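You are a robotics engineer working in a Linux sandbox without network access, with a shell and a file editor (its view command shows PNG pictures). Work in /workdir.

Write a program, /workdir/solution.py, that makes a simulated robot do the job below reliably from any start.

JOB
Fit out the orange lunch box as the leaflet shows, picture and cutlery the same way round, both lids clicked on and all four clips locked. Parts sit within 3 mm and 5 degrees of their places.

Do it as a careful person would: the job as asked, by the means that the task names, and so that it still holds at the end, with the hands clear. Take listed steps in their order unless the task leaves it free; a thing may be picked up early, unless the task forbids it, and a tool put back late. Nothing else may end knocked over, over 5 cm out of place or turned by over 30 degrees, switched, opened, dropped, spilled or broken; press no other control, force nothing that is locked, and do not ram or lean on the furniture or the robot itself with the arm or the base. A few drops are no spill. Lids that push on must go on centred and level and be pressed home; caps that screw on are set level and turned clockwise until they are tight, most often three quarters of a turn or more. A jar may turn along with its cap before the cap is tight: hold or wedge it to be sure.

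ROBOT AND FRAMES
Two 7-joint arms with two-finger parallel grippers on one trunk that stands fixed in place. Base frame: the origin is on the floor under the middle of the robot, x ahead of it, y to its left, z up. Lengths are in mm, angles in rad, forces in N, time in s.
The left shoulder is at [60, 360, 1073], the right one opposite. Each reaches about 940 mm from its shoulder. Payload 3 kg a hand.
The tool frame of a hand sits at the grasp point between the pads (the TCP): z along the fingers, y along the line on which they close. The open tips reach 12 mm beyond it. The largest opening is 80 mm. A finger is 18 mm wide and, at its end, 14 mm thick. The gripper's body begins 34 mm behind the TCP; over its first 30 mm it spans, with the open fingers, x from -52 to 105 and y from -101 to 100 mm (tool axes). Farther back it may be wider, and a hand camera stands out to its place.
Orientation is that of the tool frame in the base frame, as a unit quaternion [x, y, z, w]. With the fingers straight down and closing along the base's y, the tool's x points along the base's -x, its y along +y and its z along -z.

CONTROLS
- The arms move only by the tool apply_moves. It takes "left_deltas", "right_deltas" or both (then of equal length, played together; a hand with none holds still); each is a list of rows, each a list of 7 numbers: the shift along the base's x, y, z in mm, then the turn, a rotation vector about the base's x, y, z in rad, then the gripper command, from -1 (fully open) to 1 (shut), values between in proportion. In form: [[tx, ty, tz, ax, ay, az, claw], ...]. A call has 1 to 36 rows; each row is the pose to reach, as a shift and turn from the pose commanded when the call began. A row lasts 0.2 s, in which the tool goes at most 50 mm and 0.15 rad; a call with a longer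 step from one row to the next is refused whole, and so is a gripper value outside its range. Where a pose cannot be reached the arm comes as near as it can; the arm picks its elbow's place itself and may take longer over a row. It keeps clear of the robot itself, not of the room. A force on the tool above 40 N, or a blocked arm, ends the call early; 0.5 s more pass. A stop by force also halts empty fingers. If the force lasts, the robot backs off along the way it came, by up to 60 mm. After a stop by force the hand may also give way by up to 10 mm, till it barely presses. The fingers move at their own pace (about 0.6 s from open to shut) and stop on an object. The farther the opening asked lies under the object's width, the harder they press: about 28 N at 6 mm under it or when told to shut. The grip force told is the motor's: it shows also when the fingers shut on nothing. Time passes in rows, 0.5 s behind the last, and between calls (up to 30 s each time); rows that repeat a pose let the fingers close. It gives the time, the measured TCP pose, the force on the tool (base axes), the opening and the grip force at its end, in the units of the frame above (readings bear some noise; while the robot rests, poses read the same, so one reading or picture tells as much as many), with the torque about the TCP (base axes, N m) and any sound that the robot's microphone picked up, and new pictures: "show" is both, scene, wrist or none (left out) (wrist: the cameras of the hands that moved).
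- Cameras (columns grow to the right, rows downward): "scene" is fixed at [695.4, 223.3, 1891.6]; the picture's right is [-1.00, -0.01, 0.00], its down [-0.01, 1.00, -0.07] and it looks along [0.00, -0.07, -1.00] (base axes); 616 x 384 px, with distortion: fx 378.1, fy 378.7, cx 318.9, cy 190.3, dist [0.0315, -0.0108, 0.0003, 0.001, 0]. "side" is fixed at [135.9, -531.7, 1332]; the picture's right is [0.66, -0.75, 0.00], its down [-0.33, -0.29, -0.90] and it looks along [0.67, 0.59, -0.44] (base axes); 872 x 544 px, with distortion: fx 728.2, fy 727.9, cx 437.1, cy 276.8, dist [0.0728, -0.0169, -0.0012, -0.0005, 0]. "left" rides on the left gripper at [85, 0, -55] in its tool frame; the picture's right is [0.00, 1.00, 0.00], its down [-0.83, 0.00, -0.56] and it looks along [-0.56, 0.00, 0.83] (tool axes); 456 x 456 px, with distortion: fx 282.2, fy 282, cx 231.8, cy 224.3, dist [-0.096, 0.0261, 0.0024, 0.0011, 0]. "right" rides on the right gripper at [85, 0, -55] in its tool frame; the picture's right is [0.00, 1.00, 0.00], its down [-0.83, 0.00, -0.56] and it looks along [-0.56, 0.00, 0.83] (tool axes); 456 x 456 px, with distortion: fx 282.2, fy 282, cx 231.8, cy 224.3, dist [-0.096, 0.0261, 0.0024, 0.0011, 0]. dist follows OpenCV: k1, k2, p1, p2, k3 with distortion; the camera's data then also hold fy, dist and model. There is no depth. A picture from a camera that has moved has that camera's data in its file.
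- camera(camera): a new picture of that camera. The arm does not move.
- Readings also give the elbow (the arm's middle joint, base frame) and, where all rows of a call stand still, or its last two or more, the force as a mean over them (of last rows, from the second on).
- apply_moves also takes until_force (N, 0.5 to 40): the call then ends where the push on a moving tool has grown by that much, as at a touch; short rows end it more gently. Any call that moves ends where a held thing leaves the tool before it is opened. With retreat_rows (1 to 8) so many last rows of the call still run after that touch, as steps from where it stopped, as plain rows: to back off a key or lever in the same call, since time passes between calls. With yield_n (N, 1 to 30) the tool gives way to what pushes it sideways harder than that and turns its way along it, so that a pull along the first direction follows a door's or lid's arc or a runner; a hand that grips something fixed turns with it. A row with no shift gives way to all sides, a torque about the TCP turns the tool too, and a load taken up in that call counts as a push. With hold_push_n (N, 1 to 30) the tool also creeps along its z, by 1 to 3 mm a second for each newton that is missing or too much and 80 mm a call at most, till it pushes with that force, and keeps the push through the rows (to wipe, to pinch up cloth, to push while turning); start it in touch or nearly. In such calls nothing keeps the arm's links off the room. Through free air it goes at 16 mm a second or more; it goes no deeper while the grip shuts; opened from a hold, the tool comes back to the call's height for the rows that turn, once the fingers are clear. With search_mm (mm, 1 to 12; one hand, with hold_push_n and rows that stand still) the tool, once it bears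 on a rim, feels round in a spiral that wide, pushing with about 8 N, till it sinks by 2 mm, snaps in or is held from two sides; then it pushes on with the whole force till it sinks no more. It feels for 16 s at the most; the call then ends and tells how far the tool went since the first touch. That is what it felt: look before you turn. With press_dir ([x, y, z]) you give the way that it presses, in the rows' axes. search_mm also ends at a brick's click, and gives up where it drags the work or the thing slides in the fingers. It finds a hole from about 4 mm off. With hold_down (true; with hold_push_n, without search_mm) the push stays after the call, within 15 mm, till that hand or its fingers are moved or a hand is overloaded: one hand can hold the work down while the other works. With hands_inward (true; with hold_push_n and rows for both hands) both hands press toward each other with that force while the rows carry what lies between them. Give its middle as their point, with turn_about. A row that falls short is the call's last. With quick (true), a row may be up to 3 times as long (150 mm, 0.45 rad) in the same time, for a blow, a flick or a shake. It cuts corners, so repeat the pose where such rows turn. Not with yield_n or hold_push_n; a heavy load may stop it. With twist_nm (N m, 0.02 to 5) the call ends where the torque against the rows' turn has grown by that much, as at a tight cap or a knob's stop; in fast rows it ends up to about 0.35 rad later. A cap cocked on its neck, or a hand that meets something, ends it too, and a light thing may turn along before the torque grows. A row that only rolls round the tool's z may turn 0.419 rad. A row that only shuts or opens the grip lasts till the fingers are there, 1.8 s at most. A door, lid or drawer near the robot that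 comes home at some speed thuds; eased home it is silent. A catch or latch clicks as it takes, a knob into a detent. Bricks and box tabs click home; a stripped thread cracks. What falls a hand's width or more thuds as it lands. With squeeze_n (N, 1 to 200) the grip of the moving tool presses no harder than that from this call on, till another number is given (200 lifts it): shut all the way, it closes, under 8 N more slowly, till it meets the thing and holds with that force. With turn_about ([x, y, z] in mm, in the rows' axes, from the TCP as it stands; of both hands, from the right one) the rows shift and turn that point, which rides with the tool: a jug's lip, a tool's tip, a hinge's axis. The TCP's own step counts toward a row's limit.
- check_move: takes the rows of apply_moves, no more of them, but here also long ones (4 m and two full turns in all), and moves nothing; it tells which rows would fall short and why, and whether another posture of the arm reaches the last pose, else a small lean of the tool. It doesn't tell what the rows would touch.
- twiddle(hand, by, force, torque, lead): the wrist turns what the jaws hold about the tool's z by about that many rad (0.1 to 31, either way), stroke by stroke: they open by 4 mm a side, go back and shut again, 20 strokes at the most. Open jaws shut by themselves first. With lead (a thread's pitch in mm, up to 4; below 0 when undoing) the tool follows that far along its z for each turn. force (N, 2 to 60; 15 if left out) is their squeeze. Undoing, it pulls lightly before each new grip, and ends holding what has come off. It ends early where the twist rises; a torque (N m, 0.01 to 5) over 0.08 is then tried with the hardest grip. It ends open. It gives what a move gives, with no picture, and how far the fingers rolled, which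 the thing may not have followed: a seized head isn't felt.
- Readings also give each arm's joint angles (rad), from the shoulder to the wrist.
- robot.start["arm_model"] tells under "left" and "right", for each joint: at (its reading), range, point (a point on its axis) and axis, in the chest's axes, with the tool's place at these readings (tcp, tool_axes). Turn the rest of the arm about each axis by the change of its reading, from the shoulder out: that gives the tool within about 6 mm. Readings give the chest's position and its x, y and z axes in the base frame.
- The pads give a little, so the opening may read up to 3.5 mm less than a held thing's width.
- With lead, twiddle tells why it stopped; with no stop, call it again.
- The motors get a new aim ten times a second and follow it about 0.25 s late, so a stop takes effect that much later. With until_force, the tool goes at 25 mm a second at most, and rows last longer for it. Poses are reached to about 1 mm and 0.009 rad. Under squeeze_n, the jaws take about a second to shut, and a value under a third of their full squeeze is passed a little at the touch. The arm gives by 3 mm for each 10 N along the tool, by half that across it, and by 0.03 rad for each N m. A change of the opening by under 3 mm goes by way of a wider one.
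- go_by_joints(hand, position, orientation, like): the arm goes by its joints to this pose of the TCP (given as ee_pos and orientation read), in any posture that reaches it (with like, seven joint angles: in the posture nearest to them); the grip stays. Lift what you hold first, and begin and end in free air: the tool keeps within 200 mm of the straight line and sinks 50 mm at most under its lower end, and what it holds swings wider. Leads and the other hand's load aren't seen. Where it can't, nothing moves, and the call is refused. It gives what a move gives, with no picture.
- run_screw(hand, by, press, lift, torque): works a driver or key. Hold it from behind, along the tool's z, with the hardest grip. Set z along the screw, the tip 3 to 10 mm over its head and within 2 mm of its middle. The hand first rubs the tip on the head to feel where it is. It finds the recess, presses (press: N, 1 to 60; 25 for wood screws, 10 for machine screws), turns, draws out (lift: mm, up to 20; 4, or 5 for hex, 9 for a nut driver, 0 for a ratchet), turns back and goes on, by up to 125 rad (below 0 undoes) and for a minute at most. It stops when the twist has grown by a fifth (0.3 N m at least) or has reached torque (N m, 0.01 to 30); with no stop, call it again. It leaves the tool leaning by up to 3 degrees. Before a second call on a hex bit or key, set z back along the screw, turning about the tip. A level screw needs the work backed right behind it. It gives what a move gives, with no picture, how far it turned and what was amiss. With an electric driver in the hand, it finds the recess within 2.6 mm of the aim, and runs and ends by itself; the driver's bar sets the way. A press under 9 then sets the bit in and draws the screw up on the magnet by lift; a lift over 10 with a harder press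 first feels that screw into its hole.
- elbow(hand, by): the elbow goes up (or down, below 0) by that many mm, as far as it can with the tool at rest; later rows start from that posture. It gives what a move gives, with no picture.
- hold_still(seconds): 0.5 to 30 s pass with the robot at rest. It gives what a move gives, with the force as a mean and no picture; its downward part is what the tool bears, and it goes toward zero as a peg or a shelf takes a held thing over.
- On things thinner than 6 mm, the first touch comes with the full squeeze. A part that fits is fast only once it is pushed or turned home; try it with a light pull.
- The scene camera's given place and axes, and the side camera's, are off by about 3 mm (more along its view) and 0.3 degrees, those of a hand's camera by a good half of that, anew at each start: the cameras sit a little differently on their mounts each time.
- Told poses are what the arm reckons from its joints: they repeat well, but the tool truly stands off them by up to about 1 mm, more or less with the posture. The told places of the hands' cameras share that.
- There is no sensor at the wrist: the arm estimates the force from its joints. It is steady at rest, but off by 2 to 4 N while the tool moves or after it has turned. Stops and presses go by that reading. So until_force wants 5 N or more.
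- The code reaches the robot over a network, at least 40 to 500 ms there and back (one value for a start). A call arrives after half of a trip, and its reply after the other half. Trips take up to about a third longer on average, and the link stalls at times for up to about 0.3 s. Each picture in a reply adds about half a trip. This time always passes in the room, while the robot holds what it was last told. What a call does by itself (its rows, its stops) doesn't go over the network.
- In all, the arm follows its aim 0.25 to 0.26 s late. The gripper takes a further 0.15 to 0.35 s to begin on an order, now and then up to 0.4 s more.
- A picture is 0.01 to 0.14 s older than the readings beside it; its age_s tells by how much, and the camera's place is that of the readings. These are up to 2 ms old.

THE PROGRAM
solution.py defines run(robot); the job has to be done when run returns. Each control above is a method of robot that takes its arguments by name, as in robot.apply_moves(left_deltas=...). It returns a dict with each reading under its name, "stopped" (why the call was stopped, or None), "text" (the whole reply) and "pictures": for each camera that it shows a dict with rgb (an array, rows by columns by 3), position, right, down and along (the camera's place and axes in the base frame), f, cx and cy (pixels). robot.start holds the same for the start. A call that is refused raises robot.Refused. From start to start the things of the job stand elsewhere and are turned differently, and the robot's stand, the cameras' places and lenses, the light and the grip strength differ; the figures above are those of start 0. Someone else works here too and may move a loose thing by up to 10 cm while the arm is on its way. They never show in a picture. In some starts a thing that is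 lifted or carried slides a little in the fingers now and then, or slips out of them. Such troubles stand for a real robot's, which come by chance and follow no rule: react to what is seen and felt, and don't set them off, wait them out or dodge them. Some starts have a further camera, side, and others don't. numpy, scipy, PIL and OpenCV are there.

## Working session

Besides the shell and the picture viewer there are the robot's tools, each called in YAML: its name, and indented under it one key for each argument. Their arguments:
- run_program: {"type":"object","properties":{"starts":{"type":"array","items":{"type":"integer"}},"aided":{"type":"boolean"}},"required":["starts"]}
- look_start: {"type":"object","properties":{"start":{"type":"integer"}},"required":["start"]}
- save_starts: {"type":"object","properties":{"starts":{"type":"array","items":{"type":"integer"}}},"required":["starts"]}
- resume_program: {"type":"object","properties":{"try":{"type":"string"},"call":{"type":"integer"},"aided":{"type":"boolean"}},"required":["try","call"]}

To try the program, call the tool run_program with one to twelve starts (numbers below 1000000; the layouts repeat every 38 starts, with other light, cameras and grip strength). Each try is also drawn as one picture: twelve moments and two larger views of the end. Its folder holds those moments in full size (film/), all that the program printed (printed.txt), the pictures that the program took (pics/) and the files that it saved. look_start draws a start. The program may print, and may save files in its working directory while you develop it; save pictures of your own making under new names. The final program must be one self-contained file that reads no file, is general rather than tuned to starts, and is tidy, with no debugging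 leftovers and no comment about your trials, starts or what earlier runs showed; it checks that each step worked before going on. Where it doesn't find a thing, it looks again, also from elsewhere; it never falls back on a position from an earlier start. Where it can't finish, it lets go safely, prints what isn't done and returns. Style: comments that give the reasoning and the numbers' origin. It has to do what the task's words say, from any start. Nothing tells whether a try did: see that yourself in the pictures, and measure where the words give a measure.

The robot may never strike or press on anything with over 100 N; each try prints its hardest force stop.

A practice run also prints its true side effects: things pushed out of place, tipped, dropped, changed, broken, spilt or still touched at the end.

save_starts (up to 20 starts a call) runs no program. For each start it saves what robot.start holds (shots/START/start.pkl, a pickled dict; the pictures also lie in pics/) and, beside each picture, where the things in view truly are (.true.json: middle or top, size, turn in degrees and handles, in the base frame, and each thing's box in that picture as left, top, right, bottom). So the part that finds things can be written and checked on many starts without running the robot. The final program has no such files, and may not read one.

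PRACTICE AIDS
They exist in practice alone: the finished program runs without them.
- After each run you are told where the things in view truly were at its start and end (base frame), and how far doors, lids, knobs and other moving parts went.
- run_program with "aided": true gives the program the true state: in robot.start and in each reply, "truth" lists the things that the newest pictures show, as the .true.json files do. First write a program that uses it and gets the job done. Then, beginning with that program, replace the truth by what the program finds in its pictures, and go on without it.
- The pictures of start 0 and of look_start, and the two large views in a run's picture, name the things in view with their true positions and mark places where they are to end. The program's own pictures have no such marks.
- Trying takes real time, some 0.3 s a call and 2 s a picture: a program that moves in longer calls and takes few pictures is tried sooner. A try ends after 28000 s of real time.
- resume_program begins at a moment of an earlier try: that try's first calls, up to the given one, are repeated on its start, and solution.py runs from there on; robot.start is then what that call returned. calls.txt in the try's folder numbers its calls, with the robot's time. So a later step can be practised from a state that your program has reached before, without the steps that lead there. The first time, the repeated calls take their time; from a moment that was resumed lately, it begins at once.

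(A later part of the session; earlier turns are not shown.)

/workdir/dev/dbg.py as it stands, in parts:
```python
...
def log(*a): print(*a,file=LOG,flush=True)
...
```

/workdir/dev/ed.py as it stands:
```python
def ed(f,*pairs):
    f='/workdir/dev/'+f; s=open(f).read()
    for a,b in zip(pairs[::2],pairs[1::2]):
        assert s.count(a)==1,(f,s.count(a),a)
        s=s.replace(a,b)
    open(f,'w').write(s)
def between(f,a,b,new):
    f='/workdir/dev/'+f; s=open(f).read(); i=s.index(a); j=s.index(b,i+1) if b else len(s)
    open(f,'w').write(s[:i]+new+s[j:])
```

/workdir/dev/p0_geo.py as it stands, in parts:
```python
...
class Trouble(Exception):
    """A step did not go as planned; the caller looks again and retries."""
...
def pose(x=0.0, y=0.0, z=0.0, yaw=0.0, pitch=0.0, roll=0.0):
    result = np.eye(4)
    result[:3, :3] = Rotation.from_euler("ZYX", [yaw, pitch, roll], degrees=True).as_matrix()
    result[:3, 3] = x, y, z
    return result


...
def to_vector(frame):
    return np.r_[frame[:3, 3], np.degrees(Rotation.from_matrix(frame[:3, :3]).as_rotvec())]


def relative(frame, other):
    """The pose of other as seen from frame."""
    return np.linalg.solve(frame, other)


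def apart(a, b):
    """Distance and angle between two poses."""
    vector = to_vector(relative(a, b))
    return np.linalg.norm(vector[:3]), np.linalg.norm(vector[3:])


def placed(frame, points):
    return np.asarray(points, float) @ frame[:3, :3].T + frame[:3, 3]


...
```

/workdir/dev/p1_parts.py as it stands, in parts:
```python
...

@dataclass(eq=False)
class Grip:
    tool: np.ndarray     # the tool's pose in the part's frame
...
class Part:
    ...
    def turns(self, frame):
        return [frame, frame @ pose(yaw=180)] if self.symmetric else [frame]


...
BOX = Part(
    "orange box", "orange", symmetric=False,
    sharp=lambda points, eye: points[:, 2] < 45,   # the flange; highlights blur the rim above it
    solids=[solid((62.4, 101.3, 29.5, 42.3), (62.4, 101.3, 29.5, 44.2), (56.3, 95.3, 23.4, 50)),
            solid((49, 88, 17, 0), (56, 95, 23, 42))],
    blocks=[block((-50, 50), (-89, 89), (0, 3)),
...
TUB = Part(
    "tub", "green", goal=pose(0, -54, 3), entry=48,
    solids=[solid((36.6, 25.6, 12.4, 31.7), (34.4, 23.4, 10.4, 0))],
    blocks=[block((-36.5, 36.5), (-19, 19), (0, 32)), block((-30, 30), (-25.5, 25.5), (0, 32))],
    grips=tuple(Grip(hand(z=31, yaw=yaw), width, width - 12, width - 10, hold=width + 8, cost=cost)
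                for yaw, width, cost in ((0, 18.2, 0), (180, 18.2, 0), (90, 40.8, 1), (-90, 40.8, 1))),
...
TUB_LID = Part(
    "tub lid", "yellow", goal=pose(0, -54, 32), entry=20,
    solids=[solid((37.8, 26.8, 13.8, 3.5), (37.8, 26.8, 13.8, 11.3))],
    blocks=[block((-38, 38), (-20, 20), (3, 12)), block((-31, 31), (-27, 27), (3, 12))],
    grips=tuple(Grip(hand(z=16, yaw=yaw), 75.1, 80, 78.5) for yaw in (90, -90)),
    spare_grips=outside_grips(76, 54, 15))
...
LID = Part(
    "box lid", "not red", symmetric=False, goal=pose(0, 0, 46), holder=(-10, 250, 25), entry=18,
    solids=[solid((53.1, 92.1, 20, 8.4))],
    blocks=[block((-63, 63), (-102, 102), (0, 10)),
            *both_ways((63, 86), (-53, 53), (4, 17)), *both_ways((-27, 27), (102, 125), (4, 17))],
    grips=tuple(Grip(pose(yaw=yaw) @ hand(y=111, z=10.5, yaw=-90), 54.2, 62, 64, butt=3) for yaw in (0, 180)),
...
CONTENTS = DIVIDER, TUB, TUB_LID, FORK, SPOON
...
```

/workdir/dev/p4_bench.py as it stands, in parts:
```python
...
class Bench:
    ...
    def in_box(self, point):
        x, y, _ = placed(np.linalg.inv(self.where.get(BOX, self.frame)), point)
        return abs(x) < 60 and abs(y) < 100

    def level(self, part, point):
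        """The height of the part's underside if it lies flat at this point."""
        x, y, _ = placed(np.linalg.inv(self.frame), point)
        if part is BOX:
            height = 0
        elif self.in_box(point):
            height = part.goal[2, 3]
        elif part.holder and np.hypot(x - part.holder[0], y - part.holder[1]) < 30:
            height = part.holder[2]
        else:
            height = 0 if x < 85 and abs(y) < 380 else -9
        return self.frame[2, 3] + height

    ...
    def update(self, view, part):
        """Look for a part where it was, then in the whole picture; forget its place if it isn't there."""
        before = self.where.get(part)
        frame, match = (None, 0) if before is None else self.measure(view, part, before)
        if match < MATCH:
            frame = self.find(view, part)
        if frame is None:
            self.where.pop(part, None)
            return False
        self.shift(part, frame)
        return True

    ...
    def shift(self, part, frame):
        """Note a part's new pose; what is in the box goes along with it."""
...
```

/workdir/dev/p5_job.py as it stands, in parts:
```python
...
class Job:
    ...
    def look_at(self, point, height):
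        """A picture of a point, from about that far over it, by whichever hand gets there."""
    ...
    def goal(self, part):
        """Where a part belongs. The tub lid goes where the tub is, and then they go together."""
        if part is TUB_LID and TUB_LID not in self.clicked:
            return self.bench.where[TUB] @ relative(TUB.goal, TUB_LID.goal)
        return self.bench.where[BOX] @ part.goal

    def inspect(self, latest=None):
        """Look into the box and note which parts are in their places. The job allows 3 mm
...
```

```bash
cd /workdir/dev; cat p5_job.py
```

```text
# ----------------------------------------------------------------------- job

HOVER = 80       # from here a part is in the middle of the hand camera's picture
CARRY = 70       # a carried part's underside over the board: 20 mm over the box's rim
TRIES = 6        # at each step

# Where a clip is wiped shut: shut fingers go down with their side 8 mm outside its hinge.
CLIPS = {"near clip": (-82, 0), "far clip": (82, 0), "right clip": (0, -126), "left clip": (0, 126)}

# Free places on the board, within both arms' reach, for handing a part over.
HAND_OVER = [(x, y) for x in (-75, -60, -88) for y in (-180, -165, -195, -150)]


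@dataclass
class Held:
    part: Part
    grip: Grip
    pose: np.ndarray   # the part's pose in the tool frame


class Job:
    def __init__(self, robot):
        self.robot = robot
        self.heard = []
        self.arms = [Arm(robot, name, self.heard) for name in ("left", "right")]
        self.arm = self.arms[0]   # the one at work; the other rests
        self.bench = Bench(pose(700, 0, 770))   # until the box is seen: a bench in front of the robot
        self.held = None
        self.placed = set()       # parts seen in their places
        self.clicked = set()      # lids and clips heard to take
        self.failures = Counter()

    # ---- moving

    def room(self, without=None):
        """A function that tells how far a hand, with its load, keeps from everything else."""
        gap = self.bench.clearance(without)

        def at(arm, tool, opening):
            balls = arm.balls(tool, opening)
            if self.held:
                load = placed(tool @ self.held.pose, np.vstack([corners(b) for b in self.held.part.blocks]))
                balls = np.r_[balls, np.c_[load, np.zeros(len(load))]]
            return gap(balls)
        return at

    def routes(self, start, target):
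        """Straight; else over the top; else with the hand turned in the open, in front of the box."""
        yield [target]
        for extra in (0, 50, 120):
            top = max(start[2, 3], target[2, 3]) + extra
            up, down = (raised(end, top - end[2, 3]) for end in (start, target))
            yield [up, down, target]
            for x, y in ((-60, -200), (-220, -300), (-220, -100)):
                gate = [*placed(self.bench.frame, (x, y, 0))[:2], top]
                yield [up, *(pose(*gate - end[:3, 3]) @ end for end in (up, down)), down, target]

    def travel(self, target, opening=None):
        """Take the working hand to a pose by a way that keeps 8 mm clear, or as clear as its ends are."""
        arm, room = self.arm, self.room()
        width = arm.width if opening is None else max(arm.width, opening)
        need = min(9, room(arm, arm.aim, width), room(arm, target, width)) - 1
        for route in self.routes(arm.aim, target):
            if all(arm.reaches(row, slack=5) and room(arm, row, width) > need
                   for row in arm.path([arm.aim, *route], 12)):
                arm.opening = arm.opening if opening is None else opening
                return arm.move(*route, step=30 if self.held else 45)
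        raise Trouble(f"no free way for the {arm.name} arm")

    def use(self, arm):
        if arm is not self.arm:
            self.travel(self.arm.rest)
            self.arm = arm

    # ---- looking

    def look_at(self, point, height):
        """A picture of a point, from about that far over it, by whichever hand gets there."""
        room = self.room()
        for back in (0, 40, 80, 120, 170):
            for arm in sorted(self.arms, key=lambda other: other is not self.arm):
                way = (arm.shoulder - point) * [1, 1, 0]
                for yaw, aside in itertools.product((0, -30, 30), (0, 50, 100)):
                    tool = hand(*point + back * way / np.linalg.norm(way) + [0, aside, height + back / 2], yaw)
                    if arm.reaches(tool) and room(arm, tool, 80) > 10:
                        self.use(arm)
                        self.travel(tool, 80)
                        return arm.look()
        return None

    def first_views(self):
        """The pictures at the start; then new ones with the arms drawn back, and from along the bench."""
        pictures = self.robot.start["pictures"]
        yield from [arm.view(pictures[arm.name]) for arm in self.arms]
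        yield View(pictures["scene"])
        for arm in self.arms:
            arm.move(hand(arm.rest[0, 3], *arm.aim[1:3, 3]))
        yield View(self.robot.camera(camera="scene")["pictures"]["scene"])
        for y in (400, 200, 50):
            self.arm.move(hand(550, y, 1080))
            yield self.arm.look()

    def find_box(self):
        bench = self.bench
        if not any(bench.update(view, BOX) for view in self.first_views()):
            raise Trouble("the orange box is nowhere to be seen")
        for near in (False, True):
            box = bench.where[BOX]
            bench.frame = bench.where[BOX] = pose(*box[:3, 3], wrapped(yaw_of(box), 180))
            if not near:
                self.arm = self.arms[1]
                self.use(self.arms[0])
                view = self.look_at(box[:3, 3], 170)
                bench.where[BOX], match, _ = view.fit(BOX, bench.frame, (10, 10, 10, 0.3, 0.3, 5))
                if match < MATCH:
                    raise Trouble("the orange box is not where it seemed to be")
        # Its outline is the same both ways round; the cradles tell the cutlery end.
        turned = bench.frame @ pose(yaw=180)
        log('roughness', view.roughness(CRADLES, turned), view.roughness(CRADLES, bench.frame), to_vector(bench.frame)); ORIGIN[:] = bench.frame[:3, 3]  #DBG
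        if view.roughness(CRADLES, turned) > 1.5 * view.roughness(CRADLES, bench.frame):
            bench.where[BOX] = turned
        # The board's holders are the first places to look; no part is gripped unseen.
        bench.where.update({part: bench.frame @ pose(*part.holder) for part in PARTS if part.holder})

    def search(self, needed):
        """Look over the work area, spot by spot, until every part's place is known."""
        bench = self.bench
        spots = [(20, -330), (0, -160), (0, 0), (90, -330), (0, -450), (-70, -300), (0, 250), (110, -450), (0, 420)]
        for spot, height in [(spot, height) for height in (190, 110) for spot in spots]:
            missing = [part for part in PARTS if part not in bench.where]
            if not missing or (height < 190 and needed not in missing):
                break
            view = self.look_at(placed(bench.frame, (*spot, 0)), height)
            for part in missing if view else ():
                bench.update(view, part)
        if needed not in bench.where:
            raise Trouble(f"the {needed.name} is nowhere to be seen")

    def goal(self, part):
        """Where a part belongs. The tub lid goes where the tub is, and then they go together."""
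        if part is TUB_LID and TUB_LID not in self.clicked:
            return self.bench.where[TUB] @ relative(TUB.goal, TUB_LID.goal)
        return self.bench.where[BOX] @ part.goal

    def inspect(self, latest=None):
        """Look into the box and note which parts are in their places. The job allows 3 mm
        and 5 degrees; part of that is kept for the camera's error, and more for the latest part."""
        bench = self.bench
        view = self.look_at(bench.where.get(BOX, bench.frame)[:3, 3], 160)
        if not bench.update(view, BOX):
            raise Trouble("the box is out of sight")
        for part in reversed(PARTS):
            covered = part is TUB and TUB_LID in bench.where and bench.in_box(bench.where[TUB_LID][:3, 3])
            if covered and TUB_LID in self.clicked:
                bench.where[TUB] = bench.where[TUB_LID] @ relative(TUB_LID.goal, TUB.goal)
            if covered or part not in bench.where or not bench.in_box(bench.where[part][:3, 3]):
                continue
            self.placed.discard(part)
            if bench.update(view, part):
                off, turned = min((apart(goal, bench.where[part]) for goal in part.turns(self.goal(part))),
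                                  key=lambda errors: errors[1])
                log('INSPECT', part.name, '%.1f mm %.1f deg' % (off, turned), to_vector(relative(self.goal(part), bench.where[part])))  #DBG
                if off < (1.6 if part is latest else 2.3) and turned < 3.5:
                    self.placed.add(part)
                if part is LID:
                    break

    # ---- taking and putting

    def effort(self, arm, grip, frame, opening, room):
        """How awkward it is to hold a part at this pose; infinite where it can't be done."""
        tool = frame @ grip.tool
        poses = tool, tool @ pose(z=-HOVER), raised(tool, CARRY)
        if not all(map(arm.reaches, poses)):
            return np.inf
        gap = min(room(arm, at, opening) for at in poses)
        if gap < -1.2:   # about what the places are known to
            return np.inf
        return (grip.cost + max(0, arm.stretch(tool) - 660) / 15 + max(0, 1 - gap)
                + abs(arm.twist(tool)[1]) / 100 + 3 * self.failures[arm, grip])

    def plan(self, part):
        """The arm and grip to take a part with, and where to set it down if they can't put it in."""
        at, room = self.bench.where[part], self.room(part)

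        def best(frame, ways):
            return min(((self.effort(arm, grip, frame, grip.enter, room) + more, arm, grip)
                        for more, arm, grip in ways), key=lambda way: way[0], default=(np.inf, None, None))

        ways_in = [(effort, arm, grip) for arm in self.arms for grip in part.grips
                   if (effort := min(self.effort(arm, grip, goal, grip.leave, room) + (arm is not self.arm) / 2
                                     for goal in part.turns(self.goal(part)))) < np.inf]
        effort, arm, grip = best(at, ways_in)
        if effort < np.inf:
            return arm, grip, None
        spots = [self.bench.frame @ pose(x, y, yaw=yaw) for x, y in HAND_OVER for yaw in range(0, 360, 30)]
        gap = self.bench.clearance(part)
        body = np.vstack([corners(cuboid) for cuboid in part.blocks]) + [0, 0, 6]
        spots = [(effort, spot) for spot in spots if gap(np.c_[placed(spot, body), np.full(len(body), 4)]) > 0
                 and (effort := best(spot, ways_in)[0]) < np.inf]
        ways_out = [(self.effort(arm, grip, at, grip.enter, room), arm, grip)
                    for arm in self.arms for grip in part.spare_grips + part.grips]
        for effort, arm, grip in sorted(ways_out, key=lambda way: way[0]):
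            if effort == np.inf or not spots:
                break
            effort, spot = min(((self.effort(arm, grip, spot, grip.leave, room) + more, spot) for more, spot in spots),
                               key=lambda entry: entry[0])
            if effort < np.inf:
                return arm, grip, spot
        raise Trouble(f"neither hand can take the {part.name} as it lies")

    def take(self, part):
        """Pick a part up; gives the spot to hand it over at, or None if it can go straight in."""
        bench = self.bench
        for _ in range(5):   # it may have been moved while the arm was on its way
            self.search(part)
            arm, grip, spot = self.plan(part)
            expected = bench.where[part]
            log('PLAN', part.name, arm.name, to_vector(grip.tool @ DOWN), None if spot is None else to_vector(relative(bench.frame, spot)))  #DBG
            self.use(arm)
            self.travel(expected @ grip.tool @ pose(z=-HOVER), grip.enter)
            if bench.update(arm.look(), part) and max(apart(expected, bench.where[part])) < 6:
                if self.effort(arm, grip, bench.where[part], grip.enter, self.room(part)) < np.inf:
                    break
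        else:
            raise Trouble(f"no good look at the {part.name}")

        tool = bench.where[part] @ grip.tool
        beside = tool @ pose(x=grip.butt)
        arm.move(beside @ pose(z=-24))
        if arm.feel(beside):
            if relative(beside, arm.pose)[2, 3] < -2:
                raise Trouble(f"the fingers met something over the {part.name}")
            tool = tool @ pose(z=relative(tool, arm.pose)[2, 3] - 0.7)   # off the surface it lies on
            arm.move(tool)
        if grip.butt:
            arm.move(tool @ pose(x=-1.5), step=2)
        arm.fingers(grip.hold)
        if abs(arm.width - grip.width) > 2:
            self.failures[arm, grip] += 1
            width = arm.width
            arm.fingers(grip.enter)
            raise Trouble(f"the grip on the {part.name} reads {width} mm instead of {grip.width}")
        self.held = Held(part, grip, relative(arm.pose, bench.where.pop(part)))
        self.placed.discard(part)
        arm.move(raised(arm.aim, 20), step=7)
        arm.move(raised(arm.aim, CARRY - 15), step=25)
        return spot

    def check_load(self, view):
        """Measure how the part sits in the hand. It can slide along the pads and swing
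        between them, but they fix it across."""
        held, tool = self.held, self.arm.pose
        if abs(self.arm.width - held.grip.width) > 2:
            raise Trouble(f"the {held.part.name} has slipped")
        frame, match, seen = view.align(held.part.colour, lambda at: view.outline(held.part, at @ held.pose),
                                        tool, (2, 1, 1.5, 0.7, 3, 1), view.hidden)
        log('  in hand', held.part.name, '%.2f seen %.2f' % (match, seen), to_vector(relative(tool, frame)), 'off nominal', to_vector(relative(tool, frame) @ held.pose @ held.grip.tool))  #DBG
        if match < MATCH:
            raise Trouble(f"the {held.part.name} doesn't sit in the hand as it should")
        held.pose = relative(tool, frame) @ held.pose
        view.hidden |= view.cover(map(corners, held.part.blocks), tool @ held.pose, 3)

    def holding_at(self, frames):
        """The easiest tool pose that holds the load at one of these poses."""
        tools = [frame @ np.linalg.inv(self.held.pose) for frame in frames]
        return min(tools, key=lambda tool: (not self.arm.reaches(tool), abs(self.arm.twist(tool)[1])))

    def let_go(self):
        arm, held = self.arm, self.held
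        self.bench.where[held.part] = arm.pose @ held.pose
        self.held = None
        arm.fingers(held.grip.leave)
        arm.move(arm.aim @ pose(x=held.grip.butt, z=-5), arm.aim @ pose(x=held.grip.butt, z=-45), step=15)

    def hand_over(self, spot):
        """Set the load down where the other hand, or a better grip, can take it."""
        arm = self.arm
        self.travel(raised(self.holding_at([spot]), CARRY))
        self.check_load(arm.look())
        target = self.holding_at([spot])
        arm.move(raised(target, 12), step=25)
        arm.feel(target, beyond=4)
        self.let_go()

    def put_in(self):
        """Lower the load into its place, aiming by one picture that shows both."""
        arm, bench, part = self.arm, self.bench, self.held.part
        closed_tub = part is TUB_LID and part in self.clicked
        for _ in range(4):
            expected = self.holding_at(part.turns(self.goal(part)))
            self.travel(raised(expected, CARRY))
            view = arm.look()
            self.check_load(view)
            for base in (BOX, TUB) if part is TUB_LID and not closed_tub else (BOX,):
                if not bench.confirm(view, base):
                    raise Trouble(f"the {base.name} is not where it was")
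            target = self.holding_at(part.turns(self.goal(part)))
            arm.move(raised(target, TUB.entry if closed_tub else part.entry), step=20)
            self.heard.clear()
            arm.feel(target, beyond=4)
            short = arm.pose[2, 3] - target[2, 3]
            log('PUT', part.name, 'short %.1f' % short, (arm.pose - target)[:2, 3], self.heard)  #DBG
            self.note_snap(part)
            if short < 1.8 or part in self.clicked:
                break
            arm.move(raised(arm.aim, CARRY - short), step=15)
        self.let_go()

    # ---- lids and clips

    def note_snap(self, lid):
        """A lid snaps as it takes and pops as it comes off again."""
        for sound in self.heard:
            if sound == "snap":
                self.clicked.add(lid)
            elif sound == "pop":
                self.clicked.discard(lid)

    def fingertips_to(self, frame):
        """Bring shut fingers to stand 20 mm over a pose; gives the tool pose there."""
        tools = [(arm, frame @ hand(yaw=yaw)) for arm in self.arms for yaw in (0, 180)]
        arm, tool = min(tools, key=lambda way: (not way[0].reaches(way[1]), way[0] is not self.arm,
                                                abs(way[0].twist(way[1])[1])))
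        self.use(arm)
        self.travel(raised(tool, 20), 0)
        if arm.width > 1:
            arm.fingers(0)
        self.heard.clear()
        return tool

    def press_home(self, lid):
        top = np.vstack([corners(cuboid) for cuboid in lid.blocks[:1]])[:, 2].max()
        tool = self.fingertips_to(self.goal(lid) @ pose(z=top + TIPS))
        for force in (TOUCH, 12, 20):
            self.arm.feel(raised(tool, 2), beyond=5 + force / 2, force=force)
            log('PRESS', lid.name, 'short %.1f' % (self.arm.pose - tool)[2, 3], self.heard)  #DBG
            self.arm.move(raised(tool, 12), step=6)
            self.note_snap(lid)
            if lid in self.clicked:
                return

    def lock(self, clip):
        lid = self.bench.where[LID]
        tool = self.fingertips_to(lid @ pose(*CLIPS[clip], 20))
        self.arm.feel(raised(tool, -17), force=12)
        self.arm.move(raised(tool, 25), step=12)
        log('CLIP', clip, self.heard)  #DBG
        self.note_snap(LID)
        if "click" in self.heard:
            self.clicked.add(clip)

    # ---- the whole job

    def to_do(self):
        """What is not done yet, in the leaflet's order."""
        steps = [part for part in PARTS
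                 if part not in self.placed or (part in (TUB_LID, LID) and part not in self.clicked)]
        return steps + [clip for clip in CLIPS if clip not in self.clicked]

    def do(self, step):
        if step in CLIPS:
            self.lock(step)
            if not self.to_do():
                self.inspect()
            return
        for _ in range(3):
            spot = self.take(step)
            if spot is None:
                self.put_in()
                break
            self.hand_over(spot)
        else:
            raise Trouble(f"no grip on the {step.name} fits into the box")
        if step in (TUB_LID, LID):
            self.press_home(step)
        self.inspect(latest=step)

    def recover(self):
        """After trouble: put down what is held and get the hand into the open."""
        arm = self.arm
        if self.held and abs(arm.width - self.held.grip.width) > 2:
            self.held = None
        if self.held:
            self.travel(raised(self.holding_at([self.bench.frame @ pose(*HAND_OVER[0])]), CARRY))
            arm.feel(raised(arm.aim, -CARRY), beyond=6)
            self.let_go()
        arm.move(raised(arm.aim, max(5, self.bench.frame[2, 3] + 110 - arm.aim[2, 3])), step=15)

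    def run(self):
        self.find_box()
        tries = Counter()
        while self.to_do() and tries[step := self.to_do()[0]] < TRIES:
            tries[step] += 1
            log('STEP', getattr(step, 'name', step))  #DBG
            try:
                self.do(step)
            except (Trouble, self.robot.Refused) as trouble:
                print(f"{getattr(step, 'name', step)}: {trouble}")
                log('TROUBLE', trouble)  #DBG
                self.recover()


def run(robot):
    job = Job(robot)
    for stage in (job.run, job.recover, lambda: job.travel(job.arm.rest)):
        try:
            stage()
        except (Trouble, robot.Refused) as trouble:
            print(trouble)
    left = [getattr(step, "name", step) for step in job.to_do()]
    print("Not done: " + ", ".join(left) if left else "The lunch box is fitted out and locked.")
```

```bash
cd /workdir/dev; cat mock.py build.py ed.py tr.py; tail -30 /tmp/mock/log.txt
```

```text
"""Kinematic stand-in with flat-shaded pictures, for finding slips in the logic."""
import runpy,sys,os,time,numpy as np,cv2
from tr import *
os.makedirs('/tmp/mock',exist_ok=True); os.chdir('/tmp/mock')
globals().update({k:v for k,v in runpy.run_path('/workdir/solution.py').items() if not k.startswith('__')})
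NAMES={BOX:('orange lunch box',25),LID:('balloon lunch box lid',5),DIVIDER:('lunch box divider',22),TUB:('pickle tub',16),TUB_LID:('pickle tub lid',6),FORK:('small fork',2),SPOON:('small spoon',3)}
COL={BOX:(200,110,20),LID:(170,200,210),DIVIDER:(210,200,195),TUB:(40,130,40),TUB_LID:(210,180,20),FORK:(40,100,190),SPOON:(210,200,195)}
A0=np.array([[0,1,0],[-.8265,0,-.5629],[-.5629,0,.8265]])
def truepose(n):
    TT=truth(n); b=np.array(TT['lunch box work board']['centre'])+[20,0,-10]; B=pose(*b); W={BOX:B}
    for p in PARTS:
        if p.holder: W[p]=B@pose(*p.holder); continue
        t=TT[NAMES[p][0]]; c=np.array(t['centre'])-b; tl=t['tilt']
        v=[tl,0,0] if abs(c[1]+380)<abs(c[0]-85) else [0,tl,0]
        W[p]=from_vector(np.r_[t['centre'],v])@pose(yaw=t['yaw']+90)@pose(z=-NAMES[p][1])
    return W
class M:
    class Refused(Exception): pass
    def __init__(s,n,hook=None):
        s.s=dict(start(n)); s.W=truepose(n); s.B=s.W[BOX].copy(); s.held={}; s.calls=0; s.pics=0; s.hook=hook; s.snap=set(); s.clips=set()
        s.T={h:pose(*s.s[h+'_ee_pos'])@DOWN for h in('left','right')}; s.w={h:80. for h in s.T}
        s.fixed={c:p for c,p in s.s['pictures'].items() if c not in s.T}
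        s.start=dict(s.s,pictures={c:s.pic(c) for c in s.s['pictures']})
    def pic(s,c):
        if c in s.T:
            T=s.T[c]; A=A0@T[:3,:3].T; p=dict(position=placed(T,CAMERA_AT+[1,-1,1.5]),right=A[0],down=A[1],along=A[2],f=282,cx=228,cy=228,rgb=np.zeros((456,456,3),np.uint8))
        else: p=dict(s.fixed[c],dist=[0]*5)
        v=View(p); H,W=p['rgb'].shape[:2]; im=np.full((H*3,W*3,3),(90,75,60),np.uint8)
        def fill(pts,F,col):
            P=placed(F,pts); z=(P-v.eye)@v.axes[2]-15
            if z.min()<0: P=np.array([a+(b-a)*za/(za-zb) for a,za in zip(P,z) for b,zb in zip(P,z) if za>0>zb]+list(P[z>0]))
            if len(P)>2: cv2.fillConvexPoly(im,cv2.convexHull(np.int32(np.round((v.project(P)-20+.5)*3-.5))),col)
        fill(corners(block((-125,85),(-380,380),(-1,0))),s.B,(100,105,108))
        for part in sorted(s.W,key=lambda q:-1e9 if q is BOX else placed(s.W[q],np.vstack(q.solids))[:,2].max()):
            F=s.W[part]
            if part is LID:
                for k,b in zip([None,'far clip','near clip','left clip','right clip'],part.blocks):
                    if k not in s.clips: fill(corners(b),F,(200,30,25))
            if part is DIVIDER: fill(solid((50.3,1.4,.1,43.7),(45,1.4,.1,0)),F,(140,135,130) if lean(F)<45 else COL[part])
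            for so in part.solids: fill(so,F,COL[part])
            if part is BOX:
                for b in CRADLES: fill(corners(b),F,(150,75,10))
            for col,pt in part.marks: fill(ring(12,12,12,0)+pt,F,dict(red=(200,30,25),green=(40,130,40))[col])
        if c in s.T:
            w=s.w[c]/2
            for sg in(1,-1):
                fill(corners(block((-9,9),sorted((sg*(w+9.3),sg*(w+14))),(-20,10))),T,(170,170,170)); fill(corners(block((-9,9),sorted((sg*w,sg*(w+9.3))),(-4.1,10))),T,(30,30,30))
        im=cv2.GaussianBlur(cv2.resize(im,(W,H),interpolation=cv2.INTER_AREA),(0,0),.6)
        return dict(p,rgb=im)
    def camera(s,camera): s.pics+=1; return dict(pictures={camera:s.pic(camera)},text='',stopped=None)
    def floor(s,part,F):
        b=Bench(s.B); b.where[BOX]=s.W[BOX]; return b.level(part,F[:3,3])
    def elbow(s,hand,by): return dict(s.s)
    def apply_moves(s,until_force=None,**k):
        s.calls+=1; s.s=dict(s.s,stopped=None,text='')
        for h in s.T:
            r=k.get(h+'_deltas')
            if r is None: continue
            r=np.array([[0]*7]+r); assert len(r)<=37,len(r); assert abs(r[:,6]).max()<=1
            d=np.diff(r,axis=0); assert np.linalg.norm(d[:,:3],axis=1).max()<=50 and np.linalg.norm(d[:,3:6],axis=1).max()<=.15
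            T0=s.T[h]
            for row in r[1:]:
                T=from_vector(np.r_[0,0,0,np.degrees(row[3:6])])@T0; T[:3,3]=T0[:3,3]+row[:3]; s.T[h]=T; s.s['t']+=.2
                if h in s.held:
                    part,g,rel=s.held[h]; s.W[part]=T@rel
                    if part is TUB_LID and part in s.snap: s.W[TUB]=s.W[part]@pose(z=-29)
                    if until_force and placed(s.W[part],np.vstack([corners(b) for b in part.blocks]+[np.zeros((1,3))]))[:,2].min()<s.floor(part,s.W[part]): s.s['stopped']='touch'; break
                elif until_force and s.w[h]<1:
                    for part,top in((LID,10),(TUB_LID,12)):
                        x,y,z=relative(s.W[part],T)[:3,3]
                        if np.hypot(x,y)<10 and z<top+12: s.s['stopped']='touch'; s.s['text']='heard: snap'; s.snap.add(part)
                    x,y,z=relative(s.W[LID],T)[:3,3]
                    for n,c in CLIPS.items():
                        if np.hypot(x-c[0],y-c[1])<3 and z<6 and n not in s.clips: s.clips.add(n); s.s['text']='heard: click'
                    if s.s['stopped']: break
            want=40-40*r[-1,6]
            if h in s.held:
                part,g,rel=s.held[h]
                if (want>g.width)!=(g.hold>g.width):
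                    del s.held[h]; F=s.W[part]
                    if lean(F)<20 and not any(v[0] is part for v in s.held.values()): s.W[part]=pose(*F[:2,3],s.floor(part,F),yaw_of(F))
            else:
                for part in PARTS:
                    for g in part.grips+part.spare_grips:
                        if abs(g.hold-want)<.1 and abs(s.w[h]-g.enter)<.1 and max(apart(s.W[part]@g.tool,T))<4.5: s.held[h]=part,g,relative(T,s.W[part])
            s.w[h]=s.held[h][1].width if h in s.held else want
            if s.hook: s.hook(s,h)
            s.s[h+'_ee_pos']=T[:3,3].tolist(); s.s[h+'_orientation']=Rotation.from_matrix(T[:3,:3]).as_quat().tolist(); s.s[h+'_grip_width']=s.w[h]
        return s.s
    def report(s):
        return ' '.join('%s %.1f'%(p.name,apart(s.W[BOX]@p.goal,s.W[p])[0]) for p in PARTS)+' calls %d pics %d'%(s.calls,s.pics)
if __name__=='__main__':
    for n in map(int,sys.argv[1:]):
        t=time.time(); m=M(n); run(m); print(n,m.report(),'%.0f s'%(time.time()-t))
import sys
d='/workdir/dev/'; final='final' in sys.argv
s=open(d+'head.py').read()+open(d+'p0_geo.py').read()+('' if final else open(d+'dbg.py').read())+''.join(open(d+f+'.py').read() for f in('p1_parts','p2_vis','p3_arm','p4_bench','p5_job'))
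if final: s=''.join(l for l in s.splitlines(True) if '#DBG' not in l)
open('/workdir/solution.py','w').write(s); print(len(s.splitlines()),'lines')
def ed(f,*pairs):
    f='/workdir/dev/'+f; s=open(f).read()
    for a,b in zip(pairs[::2],pairs[1::2]):
        assert s.count(a)==1,(f,s.count(a),a)
        s=s.replace(a,b)
    open(f,'w').write(s)
def between(f,a,b,new):
    f='/workdir/dev/'+f; s=open(f).read(); i=s.index(a); j=s.index(b,i+1) if b else len(s)
    open(f,'w').write(s[:i]+new+s[j:])
import json,glob,pickle
def truth(s):
    T={}
    for f in sorted(glob.glob(f'/workdir/shots/{s}/pics/*.true.json')):
        for t in json.load(open(f))['things']: T[t['name']]=t
    return T
def start(s): return pickle.load(open(f'/workdir/shots/{s}/start.pkl','rb'))
STEP box lid
PLAN box lid left [  0.  111.   10.5  -0.   -0.  -90. ] None
    99.20000000000087 l [-10.  361.  115.5] e-4 yaw -90.0 [-0.  0.] err [0. 0. 0.] F 0.0 0.0 0.0 w 62.0 0.0 
  LOOK 19
  measure box lid free 1.00 flat 1.00 seen 1.00 [-10.1 250.1  25.   -0.   -0.    0. ] free-flat [-0. -0. -0. -0. -0.  0.]
    99.60000000000088 l [-10.2 364.1  59.4] e-4 yaw -90.0 [-0. -0.] err [0. 0. 0.] F 0.0 0.0 0.0 w 62.0 0.0 
    101.8000000000009 l [-10.2 364.1  35.4] e-4 yaw -90.0 [-0. -0.] err [0. 0. 0.] F 0.0 0.0 0.0 w 62.0 0.0 
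    102.40000000000092 l [-10.2 359.6  35.4] e-4 yaw -90.0 [-0. -0.] err [0. 0. 0.] F 0.0 0.0 0.0 w 62.0 0.0 
    102.60000000000092 l [-10.2 359.6  35.4] e-4 yaw -90.0 [-0. -0.] err [0. 0. 0.] F 0.0 0.0 0.0 w 54.2 0.0 
    103.20000000000093 l [-10.2 359.6  55.4] e-4 yaw -90.0 [-0. -0.] err [0. 0. 0.] F 0.0 0.0 0.0 w 54.2 0.0 
    103.80000000000094 l [-10.2 359.6 110.4] e-4 yaw -90.0 [-0. -0.] err [0. 0. 0.] F 0.0 0.0 0.0 w 54.2 0.0 
    105.60000000000096 l [ -0.1 109.5 126.4] e-10 yaw -90.0 [-0. -0.] err [0. 0. 0.] F 0.0 0.0 0.0 w 54.2 0.0 
  LOOK 20
  in hand box lid 1.00 seen 0.46 [ 0.   0.   0.2  0.  -0.   0. ] off nominal [ 1.5  0.   0.2  0.  -0.   0. ]
  confirm orange box 0.99 seen 0.62 [-0.   0.2 -0.1  0.  -0.  -0. ]
    106.20000000000097 l [ -0.1 109.7  74.6] e-10 yaw -90.0 [ 0. -0.] err [0. 0. 0.] F 0.0 0.0 0.0 w 54.2 0.0 
    108.200000000001 l [ -0.1 109.7  56.1] e-10 yaw -90.0 [ 0. -0.] err [0.  0.  3.6] F 0.0 0.0 0.0 w 54.2 0.0 
PUT box lid short -0.4 [0. 0.] []
    108.400000000001 l [ -0.1 109.7  56.1] e-10 yaw -90.0 [ 0. -0.] err [0. 0. 0.] F 0.0 0.0 0.0 w 64.0 0.0 
    109.20000000000101 l [ -0.1 112.6 101.1] e-10 yaw -90.0 [ 0. -0.] err [0. 0. 0.] F 0.0 0.0 0.0 w 64.0 0.0 
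    111.80000000000105 l [-0.1  0.2 87.9] e-12 yaw 0.0 [ 0. -0.] err [0. 0. 0.] F 0.0 0.0 0.0 w 0.0 0.0 
    114.20000000000108 l [-0.1  0.2 67.4] e-12 yaw 0.0 [ 0. -0.] err [0.  0.  5.5] F 0.0 0.0 0.0 w 0.0 0.0 heard: snap
PRESS box lid short -0.5 ['snap']
    114.80000000000109 l [-0.1  0.2 79.9] e-12 yaw 0.0 [ 0. -0.] err [0. 0. 0.] F 0.0 0.0 0.0 w 0.0 0.0 
    115.2000000000011 l [ -0.1   0.2 159.9] e-12 yaw 0.0 [ 0. -0.] err [0. 0. 0.] F 0.0 0.0 0.0 w 80.0 0.0 
  LOOK 21
  measure orange box free 0.00 flat 0.00 seen 0.00 [-0.1  0.2  0.   0.   0.   0. ] free-flat [ 0.   0.  -0.1  0.  -0.   0. ]
TROUBLE the box is out of sight
    115.4000000000011 l [ -0.1   0.2 164.9] e-12 yaw 0.0 [ 0. -0.] err [0. 0. 0.] F 0.0 0.0 0.0 w 80.0 0.0 
STEP box lid
```

```bash
cd /workdir/dev; cat > t.py <<'EOF'
from ed import *
ed('p1_parts.py','@dataclass(eq=False)\nclass Grip','@dataclass(eq=False, repr=False)\nclass Grip','@dataclass(eq=False)\nclass Part','@dataclass(eq=False, repr=False)\nclass Part')
between('p5_job.py','    def inspect(self','    # ---- taking and putting','''    def inspect(self, latest=None):
        """Look into the box and note which parts are in their places. The job allows 3 mm
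        and 5 degrees; part of that is kept for the camera's error, and more for the latest part."""
        bench = self.bench
        view = self.look_at(bench.where[BOX][:3, 3], 160)
        if view is None or not (bench.holds(LID) or bench.update(view, BOX)):
            raise Trouble("the box is out of sight")
        for part in [LID] if bench.holds(LID) else reversed(CONTENTS):
            if not bench.holds(part) or (part is TUB and bench.holds(TUB_LID)):
                continue
            self.placed.discard(part)
            if not bench.update(view, part):
                continue
            if part in self.clicked:   # a lid hides what it is on, but shows where that is
                base = BOX if part is LID else TUB
                bench.shift(base, bench.where[part] @ relative(part.goal, base.goal))
            off, turned = min((apart(goal, bench.where[part]) for goal in part.turns(self.goal(part))),
                              key=lambda errors: errors[1])
            log('INSPECT', part.name, '%.1f mm %.1f deg' % (off, turned), to_vector(relative(self.goal(part), bench.where[part])))  #DBG
            if off < (1.6 if part is latest else 2.3) and turned < 3.5:
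                self.placed.add(part)

''')
ed('p4_bench.py','''    def level(self''','''    def holds(self, part):
        return part in self.where and self.in_box(self.where[part][:3, 3])

    def level(self''','''            self.where.pop(part, None)
            return False''','''            if part is not BOX:
                self.where.pop(part, None)
            return False''')
ed('p1_parts.py','"orange box", "orange", symmetric=False,','"orange box", "orange", symmetric=False, goal=pose(),')
EOF
python3 t.py; python3 build.py; python3 mock.py 23 2>&1 | tail -20
```

```text
1142 lines
The lunch box is fitted out and locked.
23 divider 1.1 tub 0.0 tub lid 0.2 fork 0.5 spoon 0.3 box lid 0.0 calls 111 pics 23 4 s
```

```bash
cd /workdir/dev; python3 mock.py $(seq 0 37) 2>&1 | grep -v "fitted out" | cut -c1-200
```

```text
far clip: no free way for the left arm
far clip: no free way for the left arm
far clip: no free way for the left arm
far clip: no free way for the left arm
far clip: no free way for the left arm
far clip: no free way for the left arm
Not done: far clip, right clip, left clip
0 divider 1.2 tub 0.1 tub lid 0.1 fork 0.3 spoon 0.4 box lid 0.1 calls 137 pics 26 6 s
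1 divider 0.9 tub 0.1 tub lid 0.1 fork 0.3 spoon 0.1 box lid 0.0 calls 125 pics 25 6 s
2 divider 0.9 tub 0.0 tub lid 0.2 fork 0.5 spoon 0.3 box lid 0.2 calls 111 pics 23 5 s
tub lid: the tub is not where it was
tub lid: the tub is not where it was
tub lid: the tub is not where it was
tub lid: the tub is not where it was
tub lid: the tub is not where it was
tub lid: the tub is not where it was
Not done: tub lid, fork, spoon, box lid, near clip, far clip, right clip, left clip
3 divider 0.9 tub 0.0 tub lid 150.1 fork 326.7 spoon 326.3 box lid 251.1 calls 106 pics 20 3 s
far clip: no free way for the left arm
far clip: no free way for the left arm
far clip: no free way for the left arm
far clip: no free way for the left arm
far clip: no free way for the left arm
far clip: no free way for the left arm
Not done: far clip, right clip, left clip
4 divider 0.6 tub 0.0 tub lid 0.2 fork 0.2 spoon 0.4 box lid 0.0 calls 148 pics 28 7 s
tub lid: the tub is not where it was
no free way for the right arm
no free way for the right arm
Not done: tub lid, fork, spoon, box lid, near clip, far clip, right clip, left clip
5 divider 1.6 tub 0.0 tub lid 639.7 fork 326.7 spoon 326.3 box lid 251.1 calls 42 pics 10 2 s
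6 divider 1.3 tub 0.1 tub lid 0.1 fork 0.5 spoon 0.3 box lid 0.2 calls 115 pics 23 4 s
tub lid: the tub is not where it was
no free way for the right arm
no free way for the right arm
Not done: tub lid, fork, spoon, box lid, near clip, far clip, right clip, left clip
7 divider 1.1 tub 0.0 tub lid 639.8 fork 326.7 spoon 326.3 box lid 251.1 calls 40 pics 10 3 s
8 divider 1.4 tub 0.1 tub lid 0.1 fork 0.4 spoon 0.1 box lid 0.1 calls 115 pics 23 4 s
far clip: no free way for the left arm
far clip: no free way for the left arm
far clip: no free way for the left arm
far clip: no free way for the left arm
far clip: no free way for the left arm
far clip: no free way for the left arm
Not done: far clip, right clip, left clip
9 divider 1.4 tub 0.0 tub lid 0.1 fork 0.5 spoon 0.4 box lid 0.1 calls 137 pics 26 6 s
tub lid: neither hand can take the tub lid as it lies
tub lid: neither hand can take the tub lid as it lies
tub lid: neither hand can take the tub lid as it lies
tub lid: neither hand can take the tub lid as it lies
tub lid: neither hand can take the tub lid as it lies
tub lid: neither hand can take the tub lid as it lies
Not done: tub lid, fork, spoon, box lid, near clip, far clip, right clip, left clip
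10 divider 1.5 tub 0.0 tub lid 271.4 fork 326.7 spoon 326.3 box lid 251.1 calls 39 pics 8 4 s
far clip: no free way for the left arm
far clip: no free way for the left arm
far clip: no free way for the left arm
far clip: no free way for the left arm
far clip: no free way for the left arm
far clip: no free way for the left arm
Not done: far clip, right clip, left clip
11 divider 1.2 tub 0.1 tub lid 0.2 fork 0.5 spoon 0.4 box lid 0.0 calls 174 pics 34 7 s
12 divider 1.8 tub 0.1 tub lid 0.1 fork 0.5 spoon 0.4 box lid 0.1 calls 126 pics 25 5 s
tub: neither hand can take the tub as it lies
tub: neither hand can take the tub as it lies
tub: neither hand can take the tub as it lies
tub: neither hand can take the tub as it lies
tub: neither hand can take the tub as it lies
tub: neither hand can take the tub as it lies
Not done: tub, tub lid, fork, spoon, box lid, near clip, far clip, right clip, left clip
13 divider 1.1 tub 267.2 tub lid 339.7 fork 326.7 spoon 326.3 box lid 251.1 calls 25 pics 5 4 s
tub lid: the tub is not where it was
no free way for the right arm
no free way for the right arm
Not done: tub lid, fork, spoon, box lid, near clip, far clip, right clip, left clip
14 divider 1.0 tub 0.0 tub lid 599.0 fork 326.7 spoon 326.3 box lid 251.1 calls 36 pics 10 3 s
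far clip: no free way for the left arm
far clip: no free way for the left arm
far clip: no free way for the left arm
far clip: no free way for the left arm
far clip: no free way for the left arm
far clip: no free way for the left arm
Not done: far clip, right clip, left clip
15 divider 1.4 tub 0.1 tub lid 0.1 fork 0.3 spoon 0.4 box lid 0.0 calls 134 pics 26 7 s
16 divider 0.9 tub 0.0 tub lid 0.1 fork 0.4 spoon 0.4 box lid 0.1 calls 115 pics 23 5 s
far clip: no free way for the left arm
far clip: no free way for the left arm
far clip: no free way for the left arm
far clip: no free way for the left arm
far clip: no free way for the left arm
far clip: no free way for the left arm
Not done: far clip, right clip, left clip
17 divider 1.4 tub 0.0 tub lid 0.1 fork 0.3 spoon 0.4 box lid 0.0 calls 174 pics 34 11 s
tub lid: neither hand can take the tub lid as it lies
tub lid: neither hand can take the tub lid as it lies
tub lid: neither hand can take the tub lid as it lies
tub lid: neither hand can take the tub lid as it lies
tub lid: neither hand can take the tub lid as it lies
tub lid: neither hand can take the tub lid as it lies
Not done: tub lid, fork, spoon, box lid, near clip, far clip, right clip, left clip
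18 divider 1.9 tub 0.0 tub lid 342.7 fork 326.7 spoon 326.3 box lid 251.1 calls 50 pics 10 6 s
19 divider 1.0 tub 0.0 tub lid 0.1 fork 0.4 spoon 0.1 box lid 0.0 calls 111 pics 23 4 s
20 divider 0.9 tub 0.1 tub lid 0.2 fork 0.4 spoon 0.3 box lid 0.1 calls 139 pics 27 6 s
21 divider 1.1 tub 0.0 tub lid 0.1 fork 0.2 spoon 0.1 box lid 0.1 calls 112 pics 23 4 s
22 divider 1.0 tub 0.1 tub lid 0.0 fork 0.6 spoon 0.4 box lid 0.0 calls 126 pics 25 5 s
23 divider 1.1 tub 0.0 tub lid 0.2 fork 0.5 spoon 0.3 box lid 0.0 calls 111 pics 23 4 s
tub lid: the tub is not where it was
tub lid: the tub is not where it was
tub lid: the tub is not where it was
tub lid: the tub is not where it was
tub lid: the tub is not where it was
tub lid: the tub is not where it was
Not done: tub lid, fork, spoon, box lid, near clip, far clip, right clip, left clip
24 divider 0.6 tub 0.0 tub lid 150.2 fork 326.7 spoon 326.3 box lid 251.1 calls 103 pics 20 4 s
tub lid: the tub is not where it was
25 divider 1.2 tub 0.0 tub lid 0.1 fork 0.6 spoon 0.4 box lid 0.1 calls 116 pics 23 5 s
26 divider 1.7 tub 0.0 tub lid 0.1 fork 0.2 spoon 0.1 box lid 0.1 calls 126 pics 25 7 s
tub lid: neither hand can take the tub lid as it lies
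tub lid: neither hand can take the tub lid as it lies
tub lid: neither hand can take the tub lid as it lies
tub lid: neither hand can take the tub lid as it lies
tub lid: neither hand can take the tub lid as it lies
tub lid: neither hand can take the tub lid as it lies
Not done: tub lid, fork, spoon, box lid, near clip, far clip, right clip, left clip
27 divider 1.0 tub 0.0 tub lid 354.4 fork 326.7 spoon 326.3 box lid 251.1 calls 50 pics 10 7 s
tub lid: the tub is not where it was
no free way for the right arm
no free way for the right arm
Not done: tub lid, fork, spoon, box lid, near clip, far clip, right clip, left clip
28 divider 1.7 tub 0.0 tub lid 599.0 fork 326.7 spoon 326.3 box lid 251.1 calls 36 pics 10 3 s
tub lid: the tub is not where it was
no free way for the right arm
no free way for the right arm
Not done: tub lid, fork, spoon, box lid, near clip, far clip, right clip, left clip
29 divider 0.8 tub 0.1 tub lid 617.6 fork 326.7 spoon 326.3 box lid 251.1 calls 36 pics 10 2 s
tub lid: the tub is not where it was
tub lid: the tub is not where it was
tub lid: the tub is not where it was
tub lid: the tub is not where it was
tub lid: the tub is not where it was
tub lid: the tub is not where it was
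Not done: tub lid, fork, spoon, box lid, near clip, far clip, right clip, left clip
30 divider 1.1 tub 0.0 tub lid 150.1 fork 326.7 spoon 326.3 box lid 251.1 calls 102 pics 20 4 s
31 divider 1.4 tub 0.0 tub lid 0.0 fork 0.4 spoon 0.4 box lid 0.1 calls 125 pics 25 6 s
tub lid: no free way for the right arm
tub lid: no free way for the right arm
tub lid: no free way for the right arm
tub lid: no free way for the right arm
tub lid: no free way for the right arm
tub lid: no free way for the right arm
Not done: tub lid, fork, spoon, box lid, near clip, far clip, right clip, left clip
32 divider 1.5 tub 0.1 tub lid 290.6 fork 326.7 spoon 326.3 box lid 251.1 calls 40 pics 8 5 s
far clip: no free way for the left arm
far clip: no free way for the left arm
far clip: no free way for the left arm
far clip: no free way for the left arm
far clip: no free way for the left arm
far clip: no free way for the left arm
Not done: far clip, right clip, left clip
33 divider 0.9 tub 0.1 tub lid 0.1 fork 0.2 spoon 0.4 box lid 0.1 calls 138 pics 26 8 s
far clip: no free way for the left arm
far clip: no free way for the left arm
far clip: no free way for the left arm
far clip: no free way for the left arm
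far clip: no free way for the left arm
far clip: no free way for the left arm
Not done: far clip, right clip, left clip
34 divider 0.7 tub 0.1 tub lid 0.2 fork 0.2 spoon 0.4 box lid 0.0 calls 136 pics 26 7 s
tub: neither hand can take the tub as it lies
tub: neither hand can take the tub as it lies
tub: neither hand can take the tub as it lies
tub: neither hand can take the tub as it lies
tub: neither hand can take the tub as it lies
tub: neither hand can take the tub as it lies
Not done: tub, tub lid, fork, spoon, box lid, near clip, far clip, right clip, left clip
35 divider 1.8 tub 216.2 tub lid 314.6 fork 326.7 spoon 326.3 box lid 251.1 calls 25 pics 5 4 s
36 divider 0.5 tub 0.0 tub lid 0.1 fork 0.5 spoon 0.2 box lid 0.0 calls 126 pics 25 7 s
far clip: no free way for the left arm
far clip: no free way for the left arm
far clip: no free way for the left arm
far clip: no free way for the left arm
far clip: no free way for the left arm
far clip: no free way for the left arm
Not done: far clip, right clip, left clip
37 divider 0.8 tub 0.0 tub lid 0.1 fork 0.4 spoon 0.4 box lid 0.1 calls 147 pics 28 7 s
```

run_program:
  starts: [23]
  aided: true

```text
start 23: the program ran to its end; ended at 153 s after 91 calls; force stops 0; side effects: none; picture: runs/015_start23/film.png
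truly, at the start (base frame, mm): lunch box divider middle [680.0, 75.0, 791.0], turned -90.0 degrees; pickle tub middle [721.0, 0.0, 785.0], turned -90.0 degrees; small spoon middle [647.0, -50.0, 784.0], turned -90.0 degrees; small fork middle [605.0, -50.0, 783.0], turned -90.0 degrees; pickle tub lid middle [717.0, -169.0, 771.0], turned -166.0 degrees; balloon lunch box lid middle [675.0, 485.0, 799.0], turned -90.0 degrees; purple lunch box left end clip middle [695.0, -380.0, 932.0], turned to -0.0 degrees (shut 0.0, open 110.0); purple lunch box near side clip middle [635.0, -484.0, 932.0], turned to -0.0 degrees (shut 0.0, open 110.0); purple lunch box lid middle [700.0, -480.0, 941.0], turned -87.0 degrees; purple lunch box middle [700.0, -480.0, 915.0], turned -87.0 degrees; orange lunch box middle [685.0, 235.0, 794.0], turned -90.0 degrees; orange lunch box right end clip middle [675.0, 371.0, 805.0], turned to 110.0 degrees (shut 0.0, open 110.0); lunch box work board middle [665.0, 235.0, 779.0], turned -90.0 degrees; purple lunch box far side clip middle [764.0, -477.0, 932.0], turned to -0.0 degrees (shut 0.0, open 110.0); orange lunch box near side clip middle [600.0, 485.0, 805.0], turned to 110.0 degrees (shut 0.0, open 110.0)
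truly, at the end (base frame, mm): lunch box divider middle [612.0, 55.0, 791.0], turned -90.0 degrees; pickle tub middle [721.0, 0.0, 785.0], turned -90.0 degrees; small spoon middle [647.0, -50.0, 784.0], turned -90.0 degrees; small fork middle [605.0, -50.0, 783.0], turned -90.0 degrees; pickle tub lid middle [717.0, -169.0, 771.0], turned -166.0 degrees; balloon lunch box lid middle [675.0, 485.0, 799.0], turned -90.0 degrees; purple lunch box near side clip middle [635.0, -484.0, 932.0], turned to -0.0 degrees (shut 0.0, open 110.0); orange lunch box near side clip middle [600.0, 485.0, 805.0], turned to 110.0 degrees (shut 0.0, open 110.0); purple lunch box lid middle [700.0, -480.0, 941.0], turned -87.0 degrees; purple lunch box left end clip middle [695.0, -380.0, 932.0], turned to -0.0 degrees (shut 0.0, open 110.0); purple lunch box middle [700.0, -480.0, 915.0], turned -87.0 degrees; orange lunch box right end clip middle [675.0, 371.0, 805.0], turned to 110.0 degrees (shut 0.0, open 110.0); orange lunch box left end clip middle [675.0, 598.0, 805.0], turned to 110.0 degrees (shut 0.0, open 110.0); purple lunch box far side clip middle [764.0, -477.0, 932.0], turned to -0.0 degrees (shut 0.0, open 110.0); lunch box work board middle [665.0, 235.0, 779.0], turned -90.0 degrees; orange lunch box far side clip middle [750.0, 485.0, 805.0], turned to 110.0 degrees (shut 0.0, open 110.0)
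truly, parts that move: purple lunch box left end clip turns from 0 (shut) to 110 (open) degrees: -0 at the start, -0 to -0 on the way, -0 at the end; purple lunch box near side clip turns from 0 (shut) to 110 (open) degrees: -0 at the start, -0 to -0 on the way, -0 at the end; orange lunch box right end clip turns from 0 (shut) to 110 (open) degrees: 110 at the start, 110 to 110 on the way, 110 at the end; purple lunch box far side clip turns from 0 (shut) to 110 (open) degrees: -0 at the start, -0 to -0 on the way, -0 at the end; orange lunch box near side clip turns from 0 (shut) to 110 (open) degrees: 110 at the start, 110 to 110 on the way, 110 at the end; orange lunch box far side clip turns from 0 (shut) to 110 (open) degrees: 110 at the start, 110 to 110 on the way, 110 at the end; pink lunch box right end clip turns from 0 (shut) to 110 (open) degrees: -0 at the start, -0 to -0 on the way, -0 at the end; orange lunch box left end clip turns from 0 (shut) to 110 (open) degrees: 110 at the start, 110 to 110 on the way, 110 at the end
divider: the divider doesn't sit in the hand as it should
divider: the divider doesn't sit in the hand as it should
divider: the divider doesn't sit in the hand as it should
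divider: the divider doesn't sit in the hand as it should
divider: the divider doesn't sit in the hand as it should
divider: the divider doesn't sit in the hand as it should
Not done: divider, tub, tub lid, fork, spoon, box lid, near clip, far clip, right clip, left clip
```

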